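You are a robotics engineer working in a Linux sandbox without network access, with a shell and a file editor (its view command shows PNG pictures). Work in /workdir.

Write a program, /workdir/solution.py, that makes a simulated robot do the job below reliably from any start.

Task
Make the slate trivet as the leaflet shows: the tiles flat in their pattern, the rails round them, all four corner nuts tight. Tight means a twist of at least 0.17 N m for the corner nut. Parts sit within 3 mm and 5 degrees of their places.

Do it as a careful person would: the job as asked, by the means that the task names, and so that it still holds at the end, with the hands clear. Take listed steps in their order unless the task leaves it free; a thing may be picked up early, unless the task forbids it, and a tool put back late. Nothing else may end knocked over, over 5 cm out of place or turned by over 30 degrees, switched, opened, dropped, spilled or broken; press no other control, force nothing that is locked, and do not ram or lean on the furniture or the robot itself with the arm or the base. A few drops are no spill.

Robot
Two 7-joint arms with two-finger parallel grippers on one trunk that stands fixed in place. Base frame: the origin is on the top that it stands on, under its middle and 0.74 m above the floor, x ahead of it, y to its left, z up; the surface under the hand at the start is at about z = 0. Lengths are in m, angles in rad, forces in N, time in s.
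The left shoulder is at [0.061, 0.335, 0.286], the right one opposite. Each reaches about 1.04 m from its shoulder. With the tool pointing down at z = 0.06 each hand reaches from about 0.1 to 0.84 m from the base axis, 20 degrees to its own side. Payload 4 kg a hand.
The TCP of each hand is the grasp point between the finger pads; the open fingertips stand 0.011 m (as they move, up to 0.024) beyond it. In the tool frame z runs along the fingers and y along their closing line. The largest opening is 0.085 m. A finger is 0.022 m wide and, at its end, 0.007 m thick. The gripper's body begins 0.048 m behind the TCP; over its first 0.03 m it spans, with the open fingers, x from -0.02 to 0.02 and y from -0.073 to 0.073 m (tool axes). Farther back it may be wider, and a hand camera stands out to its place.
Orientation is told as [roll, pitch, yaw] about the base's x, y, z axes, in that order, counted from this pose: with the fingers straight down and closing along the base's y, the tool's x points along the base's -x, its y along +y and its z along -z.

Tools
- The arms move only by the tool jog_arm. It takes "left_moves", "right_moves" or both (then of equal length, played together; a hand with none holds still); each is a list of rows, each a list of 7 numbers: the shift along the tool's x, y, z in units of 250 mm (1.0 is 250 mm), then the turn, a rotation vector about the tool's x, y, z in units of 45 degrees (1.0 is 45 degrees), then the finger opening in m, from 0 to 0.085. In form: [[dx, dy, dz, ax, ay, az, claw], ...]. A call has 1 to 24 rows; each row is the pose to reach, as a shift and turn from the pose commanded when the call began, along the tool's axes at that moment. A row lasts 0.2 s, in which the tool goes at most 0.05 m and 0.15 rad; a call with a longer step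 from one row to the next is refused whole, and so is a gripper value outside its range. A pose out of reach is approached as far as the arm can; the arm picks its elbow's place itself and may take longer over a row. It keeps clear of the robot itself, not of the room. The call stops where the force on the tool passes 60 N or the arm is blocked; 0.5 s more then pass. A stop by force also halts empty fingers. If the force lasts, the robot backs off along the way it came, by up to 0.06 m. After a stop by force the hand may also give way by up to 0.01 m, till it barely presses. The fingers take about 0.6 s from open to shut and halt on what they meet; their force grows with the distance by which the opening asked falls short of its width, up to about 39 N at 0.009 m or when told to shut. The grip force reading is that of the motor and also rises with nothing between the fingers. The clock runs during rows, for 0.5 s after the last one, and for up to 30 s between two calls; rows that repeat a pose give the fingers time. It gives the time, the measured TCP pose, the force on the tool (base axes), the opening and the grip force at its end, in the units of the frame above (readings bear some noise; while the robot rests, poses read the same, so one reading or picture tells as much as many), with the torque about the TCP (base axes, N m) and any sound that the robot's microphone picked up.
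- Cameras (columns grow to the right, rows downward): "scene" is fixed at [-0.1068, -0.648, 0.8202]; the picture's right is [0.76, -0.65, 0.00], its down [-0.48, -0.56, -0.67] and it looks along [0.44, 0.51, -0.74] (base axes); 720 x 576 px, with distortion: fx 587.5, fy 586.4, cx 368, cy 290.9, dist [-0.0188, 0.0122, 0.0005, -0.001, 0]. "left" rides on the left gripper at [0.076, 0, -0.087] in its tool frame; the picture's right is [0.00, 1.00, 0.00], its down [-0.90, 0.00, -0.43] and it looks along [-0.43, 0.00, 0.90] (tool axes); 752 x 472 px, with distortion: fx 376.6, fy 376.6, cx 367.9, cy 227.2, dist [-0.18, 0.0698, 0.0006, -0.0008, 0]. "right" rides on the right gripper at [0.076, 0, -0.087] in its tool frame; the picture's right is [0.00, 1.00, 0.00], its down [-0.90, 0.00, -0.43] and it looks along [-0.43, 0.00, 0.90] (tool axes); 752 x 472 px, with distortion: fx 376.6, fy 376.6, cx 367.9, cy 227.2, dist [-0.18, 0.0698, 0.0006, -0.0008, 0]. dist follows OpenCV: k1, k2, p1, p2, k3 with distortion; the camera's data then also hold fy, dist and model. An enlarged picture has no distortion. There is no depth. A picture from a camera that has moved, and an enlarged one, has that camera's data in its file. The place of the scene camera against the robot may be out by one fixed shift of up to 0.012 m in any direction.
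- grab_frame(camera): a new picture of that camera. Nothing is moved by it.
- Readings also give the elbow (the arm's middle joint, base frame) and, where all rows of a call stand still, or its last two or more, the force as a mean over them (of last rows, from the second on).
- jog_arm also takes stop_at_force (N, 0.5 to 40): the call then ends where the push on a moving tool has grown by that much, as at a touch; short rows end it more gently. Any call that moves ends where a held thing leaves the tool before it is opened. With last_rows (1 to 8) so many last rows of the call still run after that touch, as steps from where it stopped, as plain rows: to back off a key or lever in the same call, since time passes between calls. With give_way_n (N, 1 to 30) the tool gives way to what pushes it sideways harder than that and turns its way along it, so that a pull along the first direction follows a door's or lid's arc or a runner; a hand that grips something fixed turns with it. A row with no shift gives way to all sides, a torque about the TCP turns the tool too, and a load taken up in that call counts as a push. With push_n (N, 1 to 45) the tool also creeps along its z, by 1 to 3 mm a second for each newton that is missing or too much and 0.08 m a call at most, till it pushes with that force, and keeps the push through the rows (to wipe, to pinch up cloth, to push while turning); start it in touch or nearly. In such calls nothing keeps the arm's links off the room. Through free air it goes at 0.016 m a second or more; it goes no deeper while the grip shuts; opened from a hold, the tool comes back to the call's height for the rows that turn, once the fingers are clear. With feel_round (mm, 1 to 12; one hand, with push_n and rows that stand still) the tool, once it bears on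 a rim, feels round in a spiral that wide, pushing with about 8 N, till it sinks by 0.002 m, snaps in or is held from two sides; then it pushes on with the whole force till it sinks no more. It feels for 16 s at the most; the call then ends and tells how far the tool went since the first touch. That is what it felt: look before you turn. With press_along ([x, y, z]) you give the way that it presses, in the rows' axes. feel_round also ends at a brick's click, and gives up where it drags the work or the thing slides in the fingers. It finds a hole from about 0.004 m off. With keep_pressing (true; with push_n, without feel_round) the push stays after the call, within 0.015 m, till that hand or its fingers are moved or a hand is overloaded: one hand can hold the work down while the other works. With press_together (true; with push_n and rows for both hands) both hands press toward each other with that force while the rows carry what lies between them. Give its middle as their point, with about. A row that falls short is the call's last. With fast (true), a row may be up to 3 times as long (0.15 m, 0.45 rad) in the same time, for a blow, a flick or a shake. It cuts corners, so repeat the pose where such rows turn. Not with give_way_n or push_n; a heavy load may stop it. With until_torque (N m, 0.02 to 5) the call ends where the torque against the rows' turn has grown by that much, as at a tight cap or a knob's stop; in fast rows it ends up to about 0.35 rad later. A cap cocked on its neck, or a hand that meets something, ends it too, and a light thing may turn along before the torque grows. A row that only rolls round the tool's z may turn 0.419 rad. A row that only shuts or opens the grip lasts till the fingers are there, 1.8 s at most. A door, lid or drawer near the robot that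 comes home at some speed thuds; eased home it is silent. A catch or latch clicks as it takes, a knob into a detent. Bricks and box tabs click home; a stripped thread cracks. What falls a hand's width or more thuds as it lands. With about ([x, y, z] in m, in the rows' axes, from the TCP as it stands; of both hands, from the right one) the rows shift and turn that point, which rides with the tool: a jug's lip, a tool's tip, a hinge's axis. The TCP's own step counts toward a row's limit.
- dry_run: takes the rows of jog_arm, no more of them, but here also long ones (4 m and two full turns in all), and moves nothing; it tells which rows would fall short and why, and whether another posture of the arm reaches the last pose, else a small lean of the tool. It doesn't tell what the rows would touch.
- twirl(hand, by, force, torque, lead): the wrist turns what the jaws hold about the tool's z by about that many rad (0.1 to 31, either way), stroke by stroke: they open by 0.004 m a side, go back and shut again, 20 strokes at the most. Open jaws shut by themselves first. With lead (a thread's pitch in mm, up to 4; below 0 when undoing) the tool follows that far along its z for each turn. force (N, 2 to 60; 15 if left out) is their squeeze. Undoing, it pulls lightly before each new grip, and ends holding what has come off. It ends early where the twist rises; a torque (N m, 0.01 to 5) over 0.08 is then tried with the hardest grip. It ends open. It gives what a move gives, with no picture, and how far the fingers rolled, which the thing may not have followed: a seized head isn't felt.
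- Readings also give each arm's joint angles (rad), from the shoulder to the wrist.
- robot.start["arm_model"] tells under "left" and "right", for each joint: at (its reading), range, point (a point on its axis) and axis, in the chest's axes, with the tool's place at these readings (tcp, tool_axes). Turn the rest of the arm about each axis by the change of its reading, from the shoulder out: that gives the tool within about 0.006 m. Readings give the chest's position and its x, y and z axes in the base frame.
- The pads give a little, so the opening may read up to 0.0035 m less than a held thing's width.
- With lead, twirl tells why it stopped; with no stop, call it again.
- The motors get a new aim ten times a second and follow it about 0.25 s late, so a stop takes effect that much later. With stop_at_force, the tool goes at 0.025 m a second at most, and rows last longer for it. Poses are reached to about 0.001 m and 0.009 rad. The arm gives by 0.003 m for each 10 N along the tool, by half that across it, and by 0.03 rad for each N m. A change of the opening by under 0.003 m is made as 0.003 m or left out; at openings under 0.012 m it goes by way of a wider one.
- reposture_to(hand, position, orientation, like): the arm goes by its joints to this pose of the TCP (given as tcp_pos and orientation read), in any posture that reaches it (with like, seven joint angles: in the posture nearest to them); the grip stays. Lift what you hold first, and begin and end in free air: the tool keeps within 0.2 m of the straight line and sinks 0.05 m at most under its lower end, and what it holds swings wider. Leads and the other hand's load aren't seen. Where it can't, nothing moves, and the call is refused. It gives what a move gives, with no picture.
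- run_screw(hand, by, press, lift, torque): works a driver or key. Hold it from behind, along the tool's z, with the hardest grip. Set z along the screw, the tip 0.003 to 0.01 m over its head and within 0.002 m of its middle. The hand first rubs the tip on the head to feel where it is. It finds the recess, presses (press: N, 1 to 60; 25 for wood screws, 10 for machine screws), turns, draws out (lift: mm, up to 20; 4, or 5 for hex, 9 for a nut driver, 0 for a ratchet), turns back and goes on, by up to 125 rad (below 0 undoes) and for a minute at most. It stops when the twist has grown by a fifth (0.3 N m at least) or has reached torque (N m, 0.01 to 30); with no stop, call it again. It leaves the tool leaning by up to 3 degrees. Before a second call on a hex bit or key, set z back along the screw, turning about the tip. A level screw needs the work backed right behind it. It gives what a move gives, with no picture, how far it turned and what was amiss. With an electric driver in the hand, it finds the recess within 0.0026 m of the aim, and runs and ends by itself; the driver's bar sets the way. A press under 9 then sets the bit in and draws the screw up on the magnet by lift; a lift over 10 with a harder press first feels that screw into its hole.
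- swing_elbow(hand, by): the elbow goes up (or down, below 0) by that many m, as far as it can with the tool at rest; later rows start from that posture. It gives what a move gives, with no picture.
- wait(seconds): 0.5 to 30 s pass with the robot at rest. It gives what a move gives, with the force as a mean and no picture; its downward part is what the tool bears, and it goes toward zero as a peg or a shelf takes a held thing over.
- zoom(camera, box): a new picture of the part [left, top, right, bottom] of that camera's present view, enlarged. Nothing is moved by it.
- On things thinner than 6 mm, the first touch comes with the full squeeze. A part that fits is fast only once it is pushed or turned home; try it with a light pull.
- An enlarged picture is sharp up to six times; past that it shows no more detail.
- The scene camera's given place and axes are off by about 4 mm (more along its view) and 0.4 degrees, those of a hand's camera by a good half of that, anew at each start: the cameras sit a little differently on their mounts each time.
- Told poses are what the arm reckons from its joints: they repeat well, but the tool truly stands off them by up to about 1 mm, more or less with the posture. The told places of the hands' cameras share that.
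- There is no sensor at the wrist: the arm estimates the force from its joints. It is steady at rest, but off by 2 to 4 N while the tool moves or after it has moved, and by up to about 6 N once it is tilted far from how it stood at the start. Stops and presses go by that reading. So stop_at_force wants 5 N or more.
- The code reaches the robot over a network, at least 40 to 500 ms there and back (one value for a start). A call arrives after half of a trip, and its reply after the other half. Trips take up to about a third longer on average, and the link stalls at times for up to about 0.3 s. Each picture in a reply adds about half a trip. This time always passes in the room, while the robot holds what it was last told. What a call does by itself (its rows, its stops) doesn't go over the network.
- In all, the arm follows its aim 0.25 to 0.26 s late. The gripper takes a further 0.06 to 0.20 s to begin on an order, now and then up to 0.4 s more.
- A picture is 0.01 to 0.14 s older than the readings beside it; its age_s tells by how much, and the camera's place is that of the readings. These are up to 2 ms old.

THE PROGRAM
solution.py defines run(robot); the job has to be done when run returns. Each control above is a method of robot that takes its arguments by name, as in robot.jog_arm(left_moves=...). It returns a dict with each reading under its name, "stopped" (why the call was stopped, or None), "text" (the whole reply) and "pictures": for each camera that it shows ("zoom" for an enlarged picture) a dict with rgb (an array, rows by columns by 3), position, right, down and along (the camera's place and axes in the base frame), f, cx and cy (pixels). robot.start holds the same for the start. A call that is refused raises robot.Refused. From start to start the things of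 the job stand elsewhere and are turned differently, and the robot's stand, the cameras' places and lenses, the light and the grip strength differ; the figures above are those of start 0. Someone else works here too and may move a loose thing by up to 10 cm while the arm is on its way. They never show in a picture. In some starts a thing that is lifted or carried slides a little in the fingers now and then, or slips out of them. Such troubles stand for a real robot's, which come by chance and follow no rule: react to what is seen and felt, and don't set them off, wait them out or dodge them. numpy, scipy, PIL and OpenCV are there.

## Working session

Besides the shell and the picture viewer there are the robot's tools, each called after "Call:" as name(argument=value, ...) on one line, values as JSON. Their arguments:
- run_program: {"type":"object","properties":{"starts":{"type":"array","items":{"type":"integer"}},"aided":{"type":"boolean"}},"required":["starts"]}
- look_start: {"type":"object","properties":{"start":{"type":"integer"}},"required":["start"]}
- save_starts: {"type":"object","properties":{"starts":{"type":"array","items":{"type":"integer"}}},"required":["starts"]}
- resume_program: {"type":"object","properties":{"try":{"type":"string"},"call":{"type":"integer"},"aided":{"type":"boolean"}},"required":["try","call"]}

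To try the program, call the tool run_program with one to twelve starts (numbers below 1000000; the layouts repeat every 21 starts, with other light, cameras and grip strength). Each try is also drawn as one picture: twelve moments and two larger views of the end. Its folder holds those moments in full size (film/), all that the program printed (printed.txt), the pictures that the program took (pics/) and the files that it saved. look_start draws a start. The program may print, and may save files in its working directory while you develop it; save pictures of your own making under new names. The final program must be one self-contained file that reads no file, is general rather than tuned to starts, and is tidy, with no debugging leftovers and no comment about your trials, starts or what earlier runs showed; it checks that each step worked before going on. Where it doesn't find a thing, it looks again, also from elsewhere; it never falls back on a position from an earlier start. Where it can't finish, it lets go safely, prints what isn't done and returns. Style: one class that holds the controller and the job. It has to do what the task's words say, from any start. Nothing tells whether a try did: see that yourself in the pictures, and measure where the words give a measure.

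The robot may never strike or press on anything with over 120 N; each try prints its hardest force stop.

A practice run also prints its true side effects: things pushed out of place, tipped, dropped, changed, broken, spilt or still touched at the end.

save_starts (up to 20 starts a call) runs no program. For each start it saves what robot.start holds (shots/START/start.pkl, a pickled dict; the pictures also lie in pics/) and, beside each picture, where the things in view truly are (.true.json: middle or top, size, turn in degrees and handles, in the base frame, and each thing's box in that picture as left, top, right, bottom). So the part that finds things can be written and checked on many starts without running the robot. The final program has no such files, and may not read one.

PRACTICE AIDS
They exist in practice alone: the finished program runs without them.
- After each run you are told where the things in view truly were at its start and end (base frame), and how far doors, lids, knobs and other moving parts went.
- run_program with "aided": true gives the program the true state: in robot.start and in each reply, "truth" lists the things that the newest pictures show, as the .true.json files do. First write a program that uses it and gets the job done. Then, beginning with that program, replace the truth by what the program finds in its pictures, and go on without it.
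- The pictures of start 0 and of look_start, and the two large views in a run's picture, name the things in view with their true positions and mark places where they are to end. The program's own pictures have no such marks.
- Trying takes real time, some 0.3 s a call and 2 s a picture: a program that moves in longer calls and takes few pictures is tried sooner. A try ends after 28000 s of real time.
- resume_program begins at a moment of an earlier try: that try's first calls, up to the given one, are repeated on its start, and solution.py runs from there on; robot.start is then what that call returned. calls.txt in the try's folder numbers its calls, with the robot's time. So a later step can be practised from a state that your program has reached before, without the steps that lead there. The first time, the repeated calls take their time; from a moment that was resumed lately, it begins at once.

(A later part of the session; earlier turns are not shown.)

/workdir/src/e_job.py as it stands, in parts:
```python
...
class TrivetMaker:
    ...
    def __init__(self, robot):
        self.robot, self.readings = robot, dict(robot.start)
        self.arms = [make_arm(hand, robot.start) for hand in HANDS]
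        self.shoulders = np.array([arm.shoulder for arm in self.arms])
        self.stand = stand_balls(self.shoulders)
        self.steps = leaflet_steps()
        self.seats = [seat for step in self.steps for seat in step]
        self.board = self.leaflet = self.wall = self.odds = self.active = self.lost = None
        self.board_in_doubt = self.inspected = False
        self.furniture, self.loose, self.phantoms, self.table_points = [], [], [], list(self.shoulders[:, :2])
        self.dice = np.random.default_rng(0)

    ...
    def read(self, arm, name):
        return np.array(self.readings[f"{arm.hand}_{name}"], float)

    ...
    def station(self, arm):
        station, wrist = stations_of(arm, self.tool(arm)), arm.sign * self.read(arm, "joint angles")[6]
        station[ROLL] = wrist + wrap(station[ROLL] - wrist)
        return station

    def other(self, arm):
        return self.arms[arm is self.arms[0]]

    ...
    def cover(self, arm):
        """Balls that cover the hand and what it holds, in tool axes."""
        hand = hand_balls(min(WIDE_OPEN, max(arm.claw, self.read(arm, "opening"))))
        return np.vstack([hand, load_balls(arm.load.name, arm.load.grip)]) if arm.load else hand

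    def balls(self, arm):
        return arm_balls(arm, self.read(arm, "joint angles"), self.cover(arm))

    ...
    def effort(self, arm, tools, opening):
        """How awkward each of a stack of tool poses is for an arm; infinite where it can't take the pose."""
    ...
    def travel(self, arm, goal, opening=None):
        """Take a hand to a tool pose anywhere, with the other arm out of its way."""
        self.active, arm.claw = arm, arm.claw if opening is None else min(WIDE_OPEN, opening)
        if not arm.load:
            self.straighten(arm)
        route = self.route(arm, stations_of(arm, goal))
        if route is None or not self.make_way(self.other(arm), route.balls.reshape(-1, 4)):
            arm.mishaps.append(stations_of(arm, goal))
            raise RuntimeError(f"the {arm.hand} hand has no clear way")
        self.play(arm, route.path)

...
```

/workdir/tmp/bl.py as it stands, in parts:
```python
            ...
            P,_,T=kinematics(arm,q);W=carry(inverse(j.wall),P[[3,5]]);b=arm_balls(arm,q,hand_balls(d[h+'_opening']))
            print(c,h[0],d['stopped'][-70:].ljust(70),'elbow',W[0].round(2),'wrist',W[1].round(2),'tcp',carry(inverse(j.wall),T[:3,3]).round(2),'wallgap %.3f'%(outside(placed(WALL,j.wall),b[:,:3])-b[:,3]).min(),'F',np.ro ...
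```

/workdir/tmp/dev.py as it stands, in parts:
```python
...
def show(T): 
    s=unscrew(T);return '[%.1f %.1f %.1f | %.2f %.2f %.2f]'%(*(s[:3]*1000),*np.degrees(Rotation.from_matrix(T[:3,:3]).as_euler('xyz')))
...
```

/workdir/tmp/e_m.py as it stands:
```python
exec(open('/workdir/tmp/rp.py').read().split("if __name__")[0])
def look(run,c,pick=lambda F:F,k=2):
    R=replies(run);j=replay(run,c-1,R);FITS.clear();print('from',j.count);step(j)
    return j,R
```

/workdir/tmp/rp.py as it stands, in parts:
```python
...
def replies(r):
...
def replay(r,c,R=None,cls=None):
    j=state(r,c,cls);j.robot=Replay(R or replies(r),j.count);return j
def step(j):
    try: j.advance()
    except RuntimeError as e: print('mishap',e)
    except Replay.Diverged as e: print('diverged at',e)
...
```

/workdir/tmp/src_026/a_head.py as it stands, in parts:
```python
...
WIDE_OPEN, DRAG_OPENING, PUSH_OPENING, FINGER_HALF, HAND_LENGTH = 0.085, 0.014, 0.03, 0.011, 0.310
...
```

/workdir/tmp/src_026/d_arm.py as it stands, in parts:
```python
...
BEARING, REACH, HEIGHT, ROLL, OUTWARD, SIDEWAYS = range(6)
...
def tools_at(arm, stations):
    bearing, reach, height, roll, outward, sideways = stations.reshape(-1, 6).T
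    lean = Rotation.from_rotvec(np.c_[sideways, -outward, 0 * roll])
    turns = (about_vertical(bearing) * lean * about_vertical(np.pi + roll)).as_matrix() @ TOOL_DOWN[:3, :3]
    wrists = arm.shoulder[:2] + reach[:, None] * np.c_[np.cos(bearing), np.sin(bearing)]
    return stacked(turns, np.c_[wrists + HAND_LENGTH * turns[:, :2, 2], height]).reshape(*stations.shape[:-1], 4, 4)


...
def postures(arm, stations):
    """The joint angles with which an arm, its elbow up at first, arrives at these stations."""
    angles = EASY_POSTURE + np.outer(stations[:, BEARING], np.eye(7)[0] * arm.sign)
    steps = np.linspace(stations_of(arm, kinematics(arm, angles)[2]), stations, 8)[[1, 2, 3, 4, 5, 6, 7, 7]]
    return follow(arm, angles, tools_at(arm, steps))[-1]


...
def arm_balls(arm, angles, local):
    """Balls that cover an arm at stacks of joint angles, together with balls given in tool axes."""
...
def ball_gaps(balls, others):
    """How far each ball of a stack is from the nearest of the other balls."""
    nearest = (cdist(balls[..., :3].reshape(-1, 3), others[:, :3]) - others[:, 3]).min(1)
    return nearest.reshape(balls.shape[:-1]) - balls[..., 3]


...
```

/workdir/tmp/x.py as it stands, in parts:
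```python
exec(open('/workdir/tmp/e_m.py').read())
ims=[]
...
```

```bash
cd /workdir && cat > tmp/e_way.py <<'E'
exec(open('/workdir/tmp/e_m.py').read())
run=sys.argv[1];R=replies(run)
class D2(Dev):
    def route(s,arm,end,others=None):
        r=super().route(arm,end,others);print('  route',arm.hand,np.round(s.station(arm),2),'->',np.round(end,2),'others' if others is not None else '',None if r is None else len(r.path));return r
    def make_way(s,arm,swept):
        print('  make_way',arm.hand,'gap %.3f'%ball_gaps(s.balls(arm),swept).min(),np.round(s.station(arm),2),np.round(s.read(arm,'joint angles'),2))
        r=super().make_way(arm,swept);print('  ->',r);return r
for c in map(int,sys.argv[2:]):
    j=replay(run,c,R,D2);print('state',j.count,'shoulders',j.shoulders.ravel(),'board',show(j.board),'leaflet',show(j.leaflet),'wall',show(j.wall));step(j)
E
python tmp/e_way.py 26_34 252 263 282 301
```

```text
state 252 shoulders [ 0.0599  0.3301  0.2858  0.0599 -0.3299  0.2858] board [453.6 -124.0 20.2 | -0.09 -0.41 128.12] leaflet [538.4 56.6 0.0 | 0.00 0.00 -45.35] wall [687.6 203.6 0.0 | 0.00 0.00 -44.86]
  route right [ 0.38  0.38  0.09 -0.52  0.   -0.  ] -> [ 1.35  0.62  0.09  0.32 -0.    0.  ]  17
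  make_way left gap -0.026 [-1.42  0.28  0.32  0.21 -0.    0.  ] [ 1.19 -0.06 -0.22  1.89 -0.01  1.31 -0.18]
  -> False
mishap the right hand has no clear way
state 263 shoulders [ 0.0599  0.3301  0.2858  0.0599 -0.3299  0.2858] board [453.6 -124.0 20.2 | -0.09 -0.41 128.12] leaflet [538.4 56.6 0.0 | 0.00 0.00 -45.35] wall [687.6 203.6 0.0 | 0.00 0.00 -44.86]
  route right [1.25 0.48 0.09 0.44 0.45 0.21] -> [ 0.53  0.57  0.09 -2.22 -0.3  -0.39]  30
  make_way left gap -0.050 [-0.55  0.38  0.39  0.88 -0.   -0.  ] [ 0.71  0.16  0.2   1.42 -0.03  1.57 -0.84]
  -> False
mishap the right hand has no clear way
state 282 shoulders [ 0.0599  0.3301  0.2858  0.0599 -0.3299  0.2858] board [453.6 -124.0 20.2 | -0.09 -0.41 128.12] leaflet [538.4 56.6 0.0 | 0.00 0.00 -45.35] wall [687.6 203.6 0.0 | 0.00 0.00 -44.86]
  route right [ 1.29  0.54  0.09  0.86 -0.   -0.  ] -> [ 0.3   0.5   0.09 -1.99 -0.    0.01]  30
  make_way left gap -0.051 [-0.61  0.45  0.36  1.27 -0.   -0.  ] [ 0.75  0.32  0.21  1.3  -0.07  1.52 -1.21]
  route left [-0.61  0.45  0.36  1.27 -0.   -0.  ] -> [-1.52  0.27  0.23  1.27  0.    0.  ] others None
  route left [-0.61  0.45  0.36  1.27 -0.   -0.  ] -> [-1.6   0.38  0.27  0.98  0.    0.  ] others None
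  route left [-0.61  0.45  0.36  1.27 -0.   -0.  ] -> [-1.53  0.36  0.3  -0.72  0.    0.  ] others None
  route left [-0.61  0.45  0.36  1.27 -0.   -0.  ] -> [-1.48  0.35  0.3  -1.58  0.    0.  ] others None
  -> False
mishap the right hand has no clear way
state 301 shoulders [ 0.0599  0.3301  0.2858  0.0599 -0.3299  0.2858] board [453.6 -124.0 20.2 | -0.09 -0.41 128.12] leaflet [538.4 56.6 0.0 | 0.00 0.00 -45.35] wall [687.6 203.6 0.0 | 0.00 0.00 -44.86]
  route right [ 1.14  0.54  0.09  2.05 -0.   -0.  ] -> [ 0.3   0.5   0.09  1.15 -0.    0.01]  14
  make_way left gap -0.061 [-0.66  0.49  0.4   1.48  0.   -0.  ] [ 0.78  0.43  0.24  1.03 -0.1   1.69 -1.41]
  route left [-0.66  0.49  0.4   1.48  0.   -0.  ] -> [-1.46  0.36  0.19  1.48  0.    0.  ] others None
  route left [-0.66  0.49  0.4   1.48  0.   -0.  ] -> [-1.44  0.36  0.26  1.48  0.    0.  ] others None
  route left [-0.66  0.49  0.4   1.48  0.   -0.  ] -> [-1.57  0.34  0.35  1.48  0.    0.  ] others None
  route left [-0.66  0.49  0.4   1.48  0.   -0.  ] -> [-1.48  0.28  0.2   1.48  0.    0.  ] others None
  route left [-0.66  0.49  0.4   1.48  0.   -0.  ] -> [-1.58  0.39  0.4   1.48  0.    0.  ] others None
  -> False
mishap the right hand has no clear way
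```

View /workdir/shots/13/pics/000_scene.png

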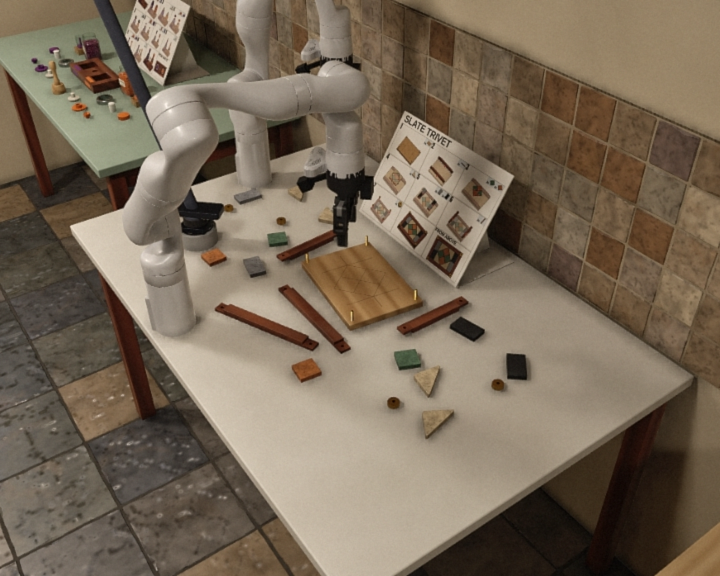

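```bash
cd /workdir && cat tmp/mock.py; cat tmp/mm.sh; cat runs/026_start32/printed.txt | cut -c1-140 | sed -n 1,60p
```

```text
import sys
exec(open('/workdir/tmp/dev.py').read())
exec(compile(open('/workdir/src/e_job.py').read(),'e_job.py','exec'))
ROOM=pickle.load(open('/workdir/tmp/room.pkl','rb'))
class Fake:
    class Refused(Exception): pass
    def __init__(s,n):
        s.n=n;s.start=start(n);s.arms={h:make_arm(h,s.start) for h in HANDS};s.q={h:np.array(s.start[h+'_joint angles']) for h in HANDS}
        s.open={h:.085 for h in HANDS};s.held={h:None for h in HANDS};s.clock=0;s.board,s.leaflet,s.wall=ROOM[n];s.calls=0;s.pics=0;s.repost=0
        s.parts=[Item(name=tkind(t),frame=tpose(t)) for t in truth(n) if 'board' not in t['name']]
        rng=np.random.default_rng(n);hull=Delaunay([p.frame[:2,3] for p in s.parts]);s.job=None;s.minroom=(1,None);s.drags=0
        stand=stand_balls([a.shoulder for a in s.arms.values()])
        for name in KINDS:
            need=sum(x.name==name for st in leaflet_steps() for x in st)-sum(p.name==name for p in s.parts)
            while need>0:
                f=pose(*rng.uniform((0,-.8),(.9,.8)),0,rng.uniform(0,6))
                if hull.find_simplex(f[:2,3])<0: continue
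                o=[body(p.name,p.frame) for p in s.parts]+[placed(prism(BOARD.outline,-1,1),s.board),placed(LEAFLET,s.leaflet),placed(WALL,s.wall)]
                if gaps([body(name,f)],o)[0]>.02 and ball_gaps(np.r_[f[:3,3],.04][None],stand).min()>0: s.parts.append(Item(name=name,frame=f));need-=1
    def T(s,h): return kinematics(s.arms[h],s.q[h])[2]
    def reply(s,stopped=None):
        s.calls+=1;d={'clock':s.clock,'stopped':stopped,'pictures':{}}
        for h in HANDS:
            T=s.T(h);d[h+'_tcp_pos']=T[:3,3];d[h+'_orientation']=Rotation.from_matrix((T@TOOL_DOWN)[:3,:3]).as_euler('xyz');d[h+'_joint angles']=s.q[h];d[h+'_opening']=s.open[h];d[h+'_grip_force']=22 if s.held[h] else 0
        return d
    def watch(s,h):
        j=s.job
        if j is None or j.leaflet is None: return
        a=j.arms[HANDS.index(h)];b=j.other(a)
        r=j.clearance(arm_balls(a,s.q[h],j.cover(a)),arm_balls(b,s.q[b.hand],j.cover(b)))
        if r<s.minroom[0]: s.minroom=(round(float(r),3),round(s.clock),round(float(j.clearance(arm_balls(a,s.q[h],j.cover(a)))),3))
    def jog_arm(s,left_moves=None,right_moves=None,stop_at_force=None,**k):
        h='left' if left_moves else 'right';rows=np.array(left_moves or right_moves);a=s.arms[h];T0=s.T(h);prev=np.eye(4);stopped=None
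        if len(rows)>24: raise s.Refused('too many rows')
        for r in rows:
            F=screw(r[:6]*ROW_UNITS);d=unscrew(inverse(prev)@F);prev=F
            roll=np.abs(d[:5]).max()<1e-5
            if np.linalg.norm(d[:3])>.05 or np.linalg.norm(d[3:])>(.419 if roll else .15) or not 0<=r[6]<=.085: raise s.Refused(f'step {d} {r[6]}')
        for r in rows:
            before=s.T(h);G=T0@screw(r[:6]*ROW_UNITS)
            dt=.2 if not stop_at_force else max(.2,np.linalg.norm(G[:3,3]-before[:3,3])/.025)
            touch=None
            if not s.held[h] and abs(s.open[h]-DRAG_OPENING)<1e-3:
                low=np.vstack([f.corners for f in finger_solids(G,s.open[h])]);low=low[low[:,2]<low[:,2].min()+1e-4].mean(0)
                for p in s.parts:
                    if outside(body(p.name,p.frame),low)<1e-4: touch=p
                if touch and stop_at_force: G=raised(G,touch.frame[2,3]+KINDS[touch.name].shape.top-low[2]);stopped='touch'
            if s.held[h] and stop_at_force and (G@s.held[h][1])[2,3]<0: G=raised(G,-(G@s.held[h][1])[2,3]);stopped='touch'
            q=follow(a,s.q[h],[G,G])[-1];lim=a.limits-JOINT_MARGINS*[[1],[-1]]
            if (q<lim[0]).any() or (q>lim[1]).any(): print('  LIMIT',h,q)
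            s.q[h]=np.clip(q,*lim);s.clock+=dt;T=s.T(h);s.watch(h)
            if touch and not stop_at_force: touch.frame=pose(*(T[:2,3]-before[:2,3]))@touch.frame
            if not s.held[h] and abs(s.open[h]-PUSH_OPENING)<1e-4 and T[2,3]<.052:
                for p in s.parts:
                    if KINDS[p.name] is END_KIND and gaps(finger_solids(T,s.open[h]),[body(p.name,p.frame)])[0]<0:
                        L=inverse(s.board)@p.frame;t=carry(inverse(s.board),T[:3,3]);L[0,3]=t[0]-np.sign(t[0])*(FINGER_HALF+END_HALF_X);L[1,3]=np.clip(t[1],-.0357,.0357);p.frame=s.board@L
            if s.held[h]:
                p,g=s.held[h];p.frame=T@g
                if r[6]>KINDS[p.name].width:
                    s.held[h]=None;on=outside(prism(BOARD.outline,-1,1),carry(inverse(s.board),p.frame[:3,3]))<0
                    z=(s.board[2,3]+(RAIL_HEIGHT if p.name=='nut' else 0)) if on else 0
                    if p.name=='nut' and on: z=max(z,p.z-(getattr(p,'turned',0))/TURN*.001) if hasattr(p,'z') else z+.006;p.z=z;p.turned=0
                    p.frame=levelled(p.frame,z);s.clock+=.3
                elif p.name=='nut' and hasattr(p,'z'): p.turned+=unscrew(inverse(before)@T)[5]
            elif r[6]==0:
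                for p in s.parts:
                    if outside(prism(KINDS[p.name].shape.outline,-.01,.035),carry(inverse(p.frame),carry(T,(0,0,.02))))<0: s.held[h]=(p,inverse(T)@p.frame)
                s.clock+=.5
            s.open[h]=KINDS[s.held[h][0].name].width if s.held[h] else r[6]
            if stopped: s.drags+=1;break
        s.clock+=.5+.35
        return s.reply(stopped)
    def reposture_to(s,hand,position,orientation,like):
        q0=s.q[hand];s.repost+=1
        for q in np.linspace(q0,like,15): s.q[hand]=q;s.watch(hand)
        s.clock+=np.abs(q0-like).max()/.33+1;return s.reply()
    def twirl(s,hand,by,**k):
        T=s.T(hand);p=min((p for p in s.parts if p.name=='nut'),key=lambda p:apart(p,Item(frame=T)));left=(p.z-s.board[2,3]-RAIL_HEIGHT)/.001*TURN;turn=min(by,left)
        p.z-=turn/TURN*.001;p.frame=levelled(p.frame,p.z)
        for x in np.linspace(0,turn,12): s.q[hand]=follow(s.arms[hand],s.q[hand],[T@pose(yaw=x)])[-1];s.watch(hand)
        s.clock+=7+turn;s.open[hand]=.0355;return s.reply('the twist rose to the torque asked for' if left<by else None)
    def wait(s,seconds): s.clock+=seconds;return s.reply()
class Mock(TrivetMaker):
    verbose=False
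    def say(self,t):
        if self.verbose or not(' laid' in str(t) or 'nut tight' in str(t)): super().say(t)
    def find_room(self):
        r=self.robot;r.job=self;self.board,self.leaflet,self.wall=r.board,r.leaflet,r.wall
        self.furniture=furniture(self.leaflet,self.wall,self.shoulders)
        self.table_points+=list(carry(self.board,BOARD.body.corners)[:,:2])
    def look(self,arm):
        self.robot.clock+=.5;self.robot.pics+=1
        v=Item(**{**vars(arm.camera),'frame':self.tool(arm)@arm.camera.frame,'blocked':0*arm.camera.blocked,'trust':1});v.told=v.frame
        block_balls(v,self.balls(self.other(arm)));block_fingers(v,self.tool(arm),self.read(arm,'opening'));return v
    def snap(self,arm): pass
    def find_stray(self,*a): pass
    def locate_board(self,*a,**k): self.board_in_doubt=False
    def check_load(self,*a): pass
    def spot(self,view,part,guesses=()):
        p=min((p for p in self.robot.parts if p.name==part.name),key=lambda p:apart(p,part))
        w=visible_edges(view,KINDS[p.name].shape,p.frame,self.clutter(part))[2]
        if w<.3: print('  poor view',part.name,w)
        part.frame=nearest_turn(p.name,p.frame,part.frame);part.distance=.15;return apart(p,part)<.005
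    def nut_height(self,arm,seat):
        p=min((p for p in self.robot.parts if p.name=='nut'),key=lambda p:apart(p,Item(frame=self.board@seat.frame)))
        return p.frame[:3,3],p.frame[2,3]-self.board[2,3]-RAIL_HEIGHT
    def deliver(self,arm,seats):
        if arm.load.relay: self.say(f'relay {arm.load.name}')
        return super().deliver(arm,seats)
    def pick(self,plan):
        if plan.cost>30: self.say(f'costly pick {plan.part.name} {plan.part.frame[:2,3]} {plan.cost:.0f} {plan.arm.hand} {stations_of(plan.arm,plan.part.frame@plan.grip).round(2)} relay {plan.relay}')
        return super().pick(plan)
    def better_place(self,part,seats):
        s=super().better_place(part,seats);self.say(f'pre-drag {part.name} {part.frame[:2,3]} by {s}');return s
def mock(n,verbose=False):
    global hue_fit,find_parts,fit,misses,fit_together
    r=Fake(n)
    def find_parts(view,names,middle,radius,**k):
        out=[]
        for p in r.parts:
            if p.name in names and p.frame[2,3]<.003 and np.abs(p.frame[:2,3]-middle).max()<radius and not any(h and h[0] is p for h in r.held.values()):
                if visible_edges(view,KINDS[p.name].shape,p.frame,[])[2]>.85 and unit(view.frame[:3,3]-p.frame[:3,3])[2]>.5: out.append(loose_part(p.name,p.frame.copy()))
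        return out
    def fit(view,model,frame,*a): return Item(share=1,frame=frame,good=np.zeros(1,bool),edges=np.zeros((1,14)))
    def hue_fit(*a): return 1
    def misses(*a): return np.zeros(3)
    def fit_together(v,m,g,*a): return g,0
    j=Mock(r);j.verbose=verbose;t=time.process_time();j.work()
    print(f'== start {n}: clock {r.clock:.0f} cpu {time.process_time()-t:.0f} calls {r.calls} pics {r.pics} repost {r.repost} drags {r.drags} minroom {r.minroom}',flush=True)
    return j
if __name__=='__main__':
    v='-v' in sys.argv
    for n in [int(a) for a in sys.argv[1:] if a!='-v']: mock(n,v)
cd /workdir
python tmp/mock.py 0 1 2 3 4 5 6 7 8 9 > tmp/m0.txt 2>&1 &
python tmp/mock.py 10 11 12 13 14 15 16 17 18 19 > tmp/m1.txt 2>&1; wait; cat tmp/m0.txt tmp/m1.txt | cut -c1-170 | grep -v "is finished"
  144.7 s  [64] long rail laid, 1.3 mm and 0.0 degrees off
  177.4 s  [89] long rail laid, 1.5 mm and 0.2 degrees off
  214.6 s  [118] orange tile laid, 1.0 mm and 0.6 degrees off
  249.7 s  [140] orange tile laid, 0.5 mm and 0.1 degrees off
  282.5 s  [164] green tile laid, 0.5 mm and 0.2 degrees off
  314.0 s  [186] green tile laid, 0.7 mm and 0.3 degrees off
  349.1 s  [215] beige tile laid, 0.7 mm and 0.2 degrees off
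  375.2 s  [235] beige tile laid, 1.0 mm and 0.2 degrees off
  375.2 s  [235] the right hand has no clear way
  415.6 s  [264] beige tile laid, 0.3 mm and 0.3 degrees off
  415.6 s  [264] the right hand has no clear way
  430.8 s  [272] it found no way there; nothing moved
  432.6 s  [274] it found no way there; nothing moved
  619.5 s  [418] beige tile laid, 1.0 mm and 0.1 degrees off
  647.9 s  [437] black tile laid, 0.9 mm and 0.0 degrees off
  699.0 s  [472] black tile laid, 0.9 mm and 0.2 degrees off
  737.1 s  [494] grey tile laid, 0.8 mm and 0.0 degrees off
  770.0 s  [515] grey tile laid, 1.1 mm and 0.3 degrees off
  813.9 s  [545] short rail laid, 1.4 mm and 0.7 degrees off
  841.5 s  [569] short rail laid, 1.5 mm and 0.1 degrees off
  864.8 s  [588] nut laid, 0.6 mm and 0.0 degrees off
 1071.8 s  [626] nut tight
 1094.8 s  [643] nut laid, 1.3 mm and 0.0 degrees off
 1320.0 s  [683] nut tight
 1344.9 s  [699] nut laid, 1.0 mm and 0.0 degrees off
 1561.0 s  [739] nut tight
 1606.0 s  [769] nut laid, 0.6 mm and 0.0 degrees off
 1814.9 s  [808] nut tight
 1820.1 s  [811] the trivet is finished
```

```bash
cd /workdir && cat runs/026_start41/printed.txt | cut -c1-140; cat runs/026_start39/printed.txt | cut -c1-140
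```

```text
  111.2 s  [52] long rail laid, 1.6 mm and 0.0 degrees off
  147.2 s  [79] long rail laid, 1.0 mm and 0.0 degrees off
  178.3 s  [110] orange tile laid, 0.4 mm and 0.3 degrees off
  205.8 s  [132] orange tile laid, 0.2 mm and 0.0 degrees off
  239.1 s  [155] green tile laid, 0.9 mm and 0.4 degrees off
  275.6 s  [181] green tile laid, 0.6 mm and 0.3 degrees off
  310.9 s  [211] beige tile laid, 0.7 mm and 0.1 degrees off
  345.5 s  [234] beige tile laid, 0.4 mm and 0.2 degrees off
  375.0 s  [256] beige tile laid, 0.5 mm and 0.0 degrees off
  407.6 s  [278] beige tile laid, 0.7 mm and 0.4 degrees off
  441.8 s  [302] black tile laid, 0.2 mm and 0.1 degrees off
  469.9 s  [320] black tile laid, 1.2 mm and 0.2 degrees off
  494.5 s  [336] the grey tile stopped 5 mm above its place
  497.4 s  [340] there is no room to set the grey tile down
  523.9 s  [359] the grey tile stopped 6 mm above its place
  526.9 s  [363] there is no room to set the grey tile down
  568.7 s  [395] grey tile laid, 0.4 mm and 0.2 degrees off
  585.0 s  [402] the top of the grey tile isn't felt where it should be
  620.0 s  [428] grey tile laid, 0.3 mm and 0.2 degrees off
  662.3 s  [459] the short rail is hemmed in
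  670.1 s  [465] short rail laid, 1.6 mm and 0.2 degrees off
  689.3 s  [482] the short rail stopped 7 mm above its place
  703.2 s  [496] short rail laid, 1.3 mm and 0.2 degrees off
  719.1 s  [511] nut laid, 1.0 mm and 0.0 degrees off
  927.4 s  [551] nut tight
  949.1 s  [565] nut laid, 1.1 mm and 0.0 degrees off
 1155.4 s  [603] nut tight
 1174.6 s  [618] nut laid, 0.6 mm and 0.0 degrees off
 1381.2 s  [657] nut tight
 1390.8 s  [662] the right hand has no clear way
 1393.2 s  [664] the right hand has no clear way
 1394.5 s  [665] the right hand has no clear way
 1413.3 s  [681] nut laid, 0.6 mm and 0.0 degrees off
 1622.0 s  [721] nut tight
 1626.6 s  [724] the trivet is finished
  148.1 s  [64] long rail laid, 1.4 mm and 0.0 degrees off
  176.9 s  [82] long rail laid, 0.8 mm and 0.1 degrees off
  208.6 s  [104] orange tile laid, 0.5 mm and 0.2 degrees off
  245.5 s  [133] orange tile laid, 1.0 mm and 0.2 degrees off
  274.4 s  [154] green tile laid, 0.6 mm and 0.0 degrees off
  307.8 s  [176] green tile laid, 1.1 mm and 0.3 degrees off
  336.2 s  [196] beige tile laid, 0.2 mm and 0.3 degrees off
  371.3 s  [222] beige tile laid, 0.3 mm and 0.1 degrees off
  403.0 s  [241] beige tile laid, 0.1 mm and 0.3 degrees off
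  452.1 s  [273] beige tile laid, 0.4 mm and 0.3 degrees off
  481.6 s  [291] black tile laid, 1.1 mm and 0.7 degrees off
  539.6 s  [332] black tile laid, 1.8 mm and 0.2 degrees off
  559.9 s  [340] the grey tile slipped out of the left hand
  597.3 s  [365] grey tile laid, 0.6 mm and 0.0 degrees off
  639.6 s  [391] grey tile laid, 0.6 mm and 0.6 degrees off
  673.9 s  [416] short rail laid, 1.5 mm and 0.4 degrees off
  676.2 s  [418] the orange tile needs a closer look
  679.2 s  [420] orange tile laid, 0.8 mm and 0.3 degrees off
  701.6 s  [434] the orange tile needs a closer look
  704.5 s  [436] orange tile laid, 0.8 mm and 0.2 degrees off
  718.5 s  [442] the short rail slipped out of the right hand
  733.1 s  [452] short rail laid, 1.1 mm and 0.1 degrees off
  742.4 s  [458] the nut slipped out of the right hand
  780.9 s  [481] nut laid, 2.4 mm and 0.0 degrees off
 1062.8 s  [534] the nut isn't tight yet (-4.7 mm above the rail)
 1348.3 s  [587] nut as tight as the hardest grip gets it
 1371.0 s  [603] nut laid, 1.3 mm and 0.0 degrees off
 1601.1 s  [644] nut tight
 1626.2 s  [665] nut laid, 1.2 mm and 0.0 degrees off
 1837.4 s  [703] nut tight
 1881.3 s  [732] nut laid, 0.5 mm and 0.0 degrees off
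 2094.8 s  [772] nut tight
 2098.4 s  [774] the orange tile needs a closer look
 2101.3 s  [776] orange tile laid, 0.8 mm and 0.5 degrees off
 2104.4 s  [778] the trivet is finished
```

```bash
cd /workdir && cat > tmp/e_park.py <<'E'
exec(open('/workdir/tmp/e_m.py').read())
run=sys.argv[1];R=replies(run)
class Stop(BaseException): pass
class D2(Dev):
    def route(s,arm,end,others=None):
        r=super().route(arm,end,others)
        if not hasattr(s,'end'): s.end=end
        return r
    def make_way(s,arm,swept):
        o=s.other(arm);t=time.time()
        print('  static route',[s.route(o,s.end,s.balls(arm)) is not None for _ in range(4)],'%.1fs'%(time.time()-t))
        here=s.station(arm);print('  idle',np.round(here,2),'limits',arm.limits[:,0])
        parks=s.dice.uniform((-2.8,0.18,0.12,-2.4,-0.3,0),(2.8,0.7,0.6,2.4,1.2,0),(4000,6));parks[::2,OUTWARD]=0
        balls=arm_balls(arm,postures(arm,parks),s.cover(arm))
        room=np.array([ball_gaps(p,swept).min() for p in balls]);eff=s.effort(arm,tools_at(arm,parks),WIDE_OPEN)
        ok=np.flatnonzero((room>.03)&np.isfinite(eff));print('  valid',len(ok),'upright',(parks[ok,OUTWARD]==0).sum())
        for i in ok[np.argsort(parks[ok,0])][::max(1,len(ok)//25)]:
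            print('   ',np.round(parks[i],2),'room %.3f eff %.1f'%(room[i],eff[i]),s.route(arm,parks[i],s.balls(o)) is not None)
        raise Stop
for c in map(int,sys.argv[2:]):
    j=replay(run,c,R,D2);print('state',j.count)
    try: step(j)
    except Stop: pass
E
python tmp/e_park.py 26_34 252 263 282 301
```

```text
state 252
  static route [False, False, False, False] 5.8s
  idle [-1.42  0.28  0.32  0.21 -0.    0.  ] limits [-2.9543  2.9543]
  valid 612 upright 266
    [-2.8   0.46  0.19  1.3   1.06  0.  ] room 0.119 eff 22.1 False
    [-2.74  0.52  0.33  0.    0.09  0.  ] room 0.107 eff 12.2 False
    [-2.68  0.5   0.19  0.73  1.04  0.  ] room 0.124 eff 21.7 False
    [-2.63  0.41  0.2  -2.23  0.31  0.  ] room 0.064 eff 8.2 False
    [-2.55  0.28  0.54 -0.54  0.95  0.  ] room 0.033 eff 17.5 False
    [-2.5   0.38  0.15  1.18  0.    0.  ] room 0.087 eff 11.2 False
    [-2.46  0.57  0.33 -0.74 -0.14  0.  ] room 0.096 eff 8.6 False
    [-2.42  0.4   0.29 -2.02  0.43  0.  ] room 0.047 eff 8.3 False
    [-2.37  0.68  0.23 -0.23  0.81  0.  ] room 0.132 eff 15.9 False
    [-2.28  0.27  0.25  0.36  1.15  0.  ] room 0.056 eff 20.5 False
    [-1.83  0.18  0.22  1.11  0.    0.  ] room 0.040 eff 4.8 True
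    [ 0.79  0.22  0.18 -1.52  0.    0.  ] room 0.043 eff 7.4 True
    [ 1.9   0.42  0.21 -2.11  0.4   0.  ] room 0.110 eff 14.8 False
    [ 2.02  0.28  0.43 -1.93  0.    0.  ] room 0.036 eff 10.2 False
    [2.11 0.53 0.2  0.11 0.63 0.  ] room 0.131 eff 12.1 False
    [2.18 0.55 0.39 1.71 0.   0.  ] room 0.125 eff 8.0 False
    [ 2.25  0.25  0.55 -0.05  0.57  0.  ] room 0.030 eff 11.3 False
    [2.29 0.38 0.41 1.98 1.07 0.  ] room 0.080 eff 16.4 False
    [2.36 0.25 0.55 2.23 0.54 0.  ] room 0.033 eff 9.3 False
    [ 2.42  0.34  0.53 -1.34  1.03  0.  ] room 0.056 eff 20.8 False
    [ 2.47  0.48  0.3  -0.28  0.33  0.  ] room 0.109 eff 11.9 False
    [2.53 0.46 0.2  0.72 0.   0.  ] room 0.113 eff 7.3 False
    [2.59 0.46 0.28 1.79 0.   0.  ] room 0.102 eff 5.8 False
    [2.64 0.67 0.25 0.86 0.   0.  ] room 0.185 eff 12.1 False
    [2.7  0.53 0.2  0.63 0.   0.  ] room 0.136 eff 9.7 False
    [ 2.76  0.44  0.26 -1.99  0.89  0.  ] room 0.120 eff 21.2 False
state 263
  static route [True, True, True, True] 3.5s
  idle [-0.55  0.38  0.39  0.88 -0.   -0.  ] limits [-2.9543  2.9543]
  valid 711 upright 341
    [-2.8   0.58  0.22 -0.45  0.    0.  ] room 0.196 eff 11.4 False
    [-2.72  0.36  0.47  1.27  0.13  0.  ] room 0.169 eff 14.5 False
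    [-2.64  0.44  0.32  1.29  0.    0.  ] room 0.180 eff 12.6 False
    [-2.57  0.47  0.22 -1.31  0.97  0.  ] room 0.189 eff 22.4 False
    [-2.5   0.32  0.35  2.35  0.    0.  ] room 0.161 eff 13.9 False
    [-2.45  0.38  0.3  -0.49  0.    0.  ] room 0.156 eff 6.7 False
    [-2.4   0.31  0.16 -1.93  0.62  0.  ] room 0.164 eff 16.2 False
    [-2.33  0.31  0.16  1.29  0.    0.  ] room 0.164 eff 12.8 False
    [-2.01  0.22  0.14 -0.6   0.    0.  ] room 0.145 eff 5.5 False
    [-1.74  0.46  0.38 -1.76  0.9   0.  ] room 0.058 eff 10.6 True
    [-0.77  0.2   0.57 -0.63  0.25  0.  ] room 0.046 eff 2.5 True
    [1.71 0.21 0.33 0.77 1.13 0.  ] room 0.171 eff 26.6 False
    [ 1.96  0.28  0.31 -1.61  0.    0.  ] room 0.154 eff 12.3 False
    [ 2.08  0.19  0.15  0.33 -0.15  0.  ] room 0.165 eff 6.5 False
    [ 2.15  0.28  0.2  -0.97  0.55  0.  ] room 0.190 eff 12.2 False
    [ 2.2   0.32  0.29 -1.26  0.58  0.  ] room 0.183 eff 14.1 False
    [ 2.27  0.3   0.46 -0.04  0.    0.  ] room 0.161 eff 5.8 False
    [2.32 0.3  0.13 1.67 0.   0.  ] room 0.199 eff 2.1 False
    [2.38 0.28 0.19 1.06 0.   0.  ] room 0.180 eff 4.4 False
    [2.43 0.54 0.2  0.62 0.75 0.  ] room 0.225 eff 14.5 False
    [ 2.48  0.38  0.26 -0.57  0.    0.  ] room 0.196 eff 9.5 False
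    [ 2.53  0.38  0.4  -1.67  0.    0.  ] room 0.186 eff 12.2 False
    [2.57 0.36 0.38 0.16 1.14 0.  ] room 0.199 eff 22.7 False
    [ 2.64  0.55  0.16 -0.03  0.    0.  ] room 0.227 eff 10.1 False
    [ 2.69  0.59  0.17 -2.1   0.    0.  ] room 0.226 eff 13.5 False
    [2.76 0.4  0.3  1.31 0.61 0.  ] room 0.203 eff 14.8 False
state 282
  static route [True, True, True, True] 4.2s
  idle [-0.61  0.45  0.36  1.27 -0.   -0.  ] limits [-2.9543  2.9543]
  valid 746 upright 353
    [-2.8   0.68  0.19  0.69 -0.03  0.  ] room 0.200 eff 14.9 False
    [-2.73  0.58  0.18 -1.19 -0.22  0.  ] room 0.150 eff 11.7 False
    [-2.67  0.57  0.23 -0.28 -0.1   0.  ] room 0.147 eff 11.0 False
    [-2.62  0.61  0.24 -1.03  0.    0.  ] room 0.147 eff 8.7 False
    [-2.57  0.18  0.25 -0.44  0.48  0.  ] room 0.094 eff 14.8 False
    [-2.52  0.65  0.18 -0.15  0.53  0.  ] room 0.159 eff 13.9 False
    [-2.47  0.38  0.18 -1.11 -0.16  0.  ] room 0.099 eff 6.9 False
    [-2.42  0.52  0.31  1.32  0.19  0.  ] room 0.132 eff 11.5 False
    [-2.35  0.22  0.33 -1.07  0.    0.  ] room 0.105 eff 7.9 False
    [-2.23  0.31  0.16  0.34  0.    0.  ] room 0.100 eff 12.1 False
    [-1.75  0.49  0.33 -0.64  1.02  0.  ] room 0.060 eff 17.6 False
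    [-1.5   0.2   0.37 -2.24  0.39  0.  ] room 0.036 eff 5.6 False
    [1.74 0.24 0.25 0.72 0.69 0.  ] room 0.112 eff 11.8 False
    [ 2.03  0.24  0.21  1.62 -0.09  0.  ] room 0.101 eff 0.9 False
    [ 2.12  0.66  0.15  1.49 -0.29  0.  ] room 0.238 eff 5.3 False
    [2.18 0.35 0.37 1.95 0.   0.  ] room 0.119 eff 0.6 False
    [2.25 0.53 0.4  1.89 0.75 0.  ] room 0.187 eff 10.2 False
    [2.3  0.52 0.36 1.32 0.   0.  ] room 0.185 eff 4.1 False
    [ 2.36  0.26  0.28 -2.14  0.    0.  ] room 0.091 eff 11.8 False
    [ 2.41  0.55  0.25 -0.49 -0.24  0.  ] room 0.197 eff 10.6 False
    [2.46 0.32 0.29 1.06 0.   0.  ] room 0.112 eff 5.8 False
    [2.5  0.35 0.41 2.   0.03 0.  ] room 0.118 eff 4.8 False
    [ 2.56  0.31  0.35 -1.27  0.21  0.  ] room 0.101 eff 14.1 False
    [ 2.62  0.57  0.13 -1.32  0.06  0.  ] room 0.215 eff 12.4 False
    [ 2.67  0.33  0.16 -0.44  0.86  0.  ] room 0.181 eff 20.3 False
    [ 2.74  0.34  0.36 -0.46 -0.11  0.  ] room 0.110 eff 13.5 False
state 301
  static route [True, False, True, False] 4.6s
  idle [-0.66  0.49  0.4   1.48  0.   -0.  ] limits [-2.9543  2.9543]
  valid 795 upright 384
    [-2.8   0.23  0.23 -1.4   0.    0.  ] room 0.171 eff 8.5 False
    [-2.71  0.23  0.2  -0.52  0.    0.  ] room 0.173 eff 9.4 False
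    [-2.66  0.42  0.45  1.4   0.66  0.  ] room 0.207 eff 19.6 False
    [-2.6   0.36  0.47 -0.96  0.    0.  ] room 0.182 eff 7.8 False
    [-2.53  0.34  0.2  -1.91 -0.19  0.  ] room 0.174 eff 5.7 False
    [-2.46  0.38  0.49  2.27  0.    0.  ] room 0.195 eff 17.4 False
    [-2.41  0.25  0.21  1.28  1.04  0.  ] room 0.163 eff 18.3 False
    [-2.33  0.55  0.39  2.05  0.    0.  ] room 0.218 eff 11.8 False
    [-2.15  0.26  0.13 -2.03 -0.07  0.  ] room 0.156 eff 5.2 False
    [-1.7   0.26  0.54 -1.66  1.09  0.  ] room 0.148 eff 16.5 False
    [-1.58  0.42  0.47 -0.65  1.01  0.  ] room 0.055 eff 10.1 False
    [-1.44  0.39  0.14 -0.85  0.    0.  ] room 0.062 eff 5.6 False
    [-1.31  0.25  0.25  0.29  0.    0.  ] room 0.048 eff 0.0 False
    [ 0.22  0.21  0.24  1.91 -0.22  0.  ] room 0.115 eff 8.7 False
    [ 1.86  0.19  0.4  -1.97  0.    0.  ] room 0.134 eff 6.7 False
    [ 2.05  0.3   0.27 -0.65 -0.15  0.  ] room 0.190 eff 9.8 False
    [2.14 0.58 0.19 0.43 0.18 0.  ] room 0.289 eff 8.4 False
    [ 2.22  0.51  0.38  2.29 -0.07  0.  ] room 0.258 eff 4.5 False
    [2.28 0.33 0.21 1.46 0.66 0.  ] room 0.230 eff 11.7 False
    [2.34 0.33 0.42 1.62 0.   0.  ] room 0.189 eff 3.5 False
    [2.4  0.49 0.27 2.06 0.39 0.  ] room 0.258 eff 7.2 False
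    [2.45 0.55 0.5  1.68 1.19 0.  ] room 0.277 eff 17.9 False
    [ 2.54  0.31  0.26 -0.33  0.    0.  ] room 0.190 eff 9.8 False
    [ 2.61  0.4   0.39 -0.44  0.33  0.  ] room 0.213 eff 14.1 False
    [2.68 0.56 0.37 2.04 0.   0.  ] room 0.285 eff 8.6 False
    [2.75 0.59 0.34 1.83 0.   0.  ] room 0.292 eff 9.8 False
```

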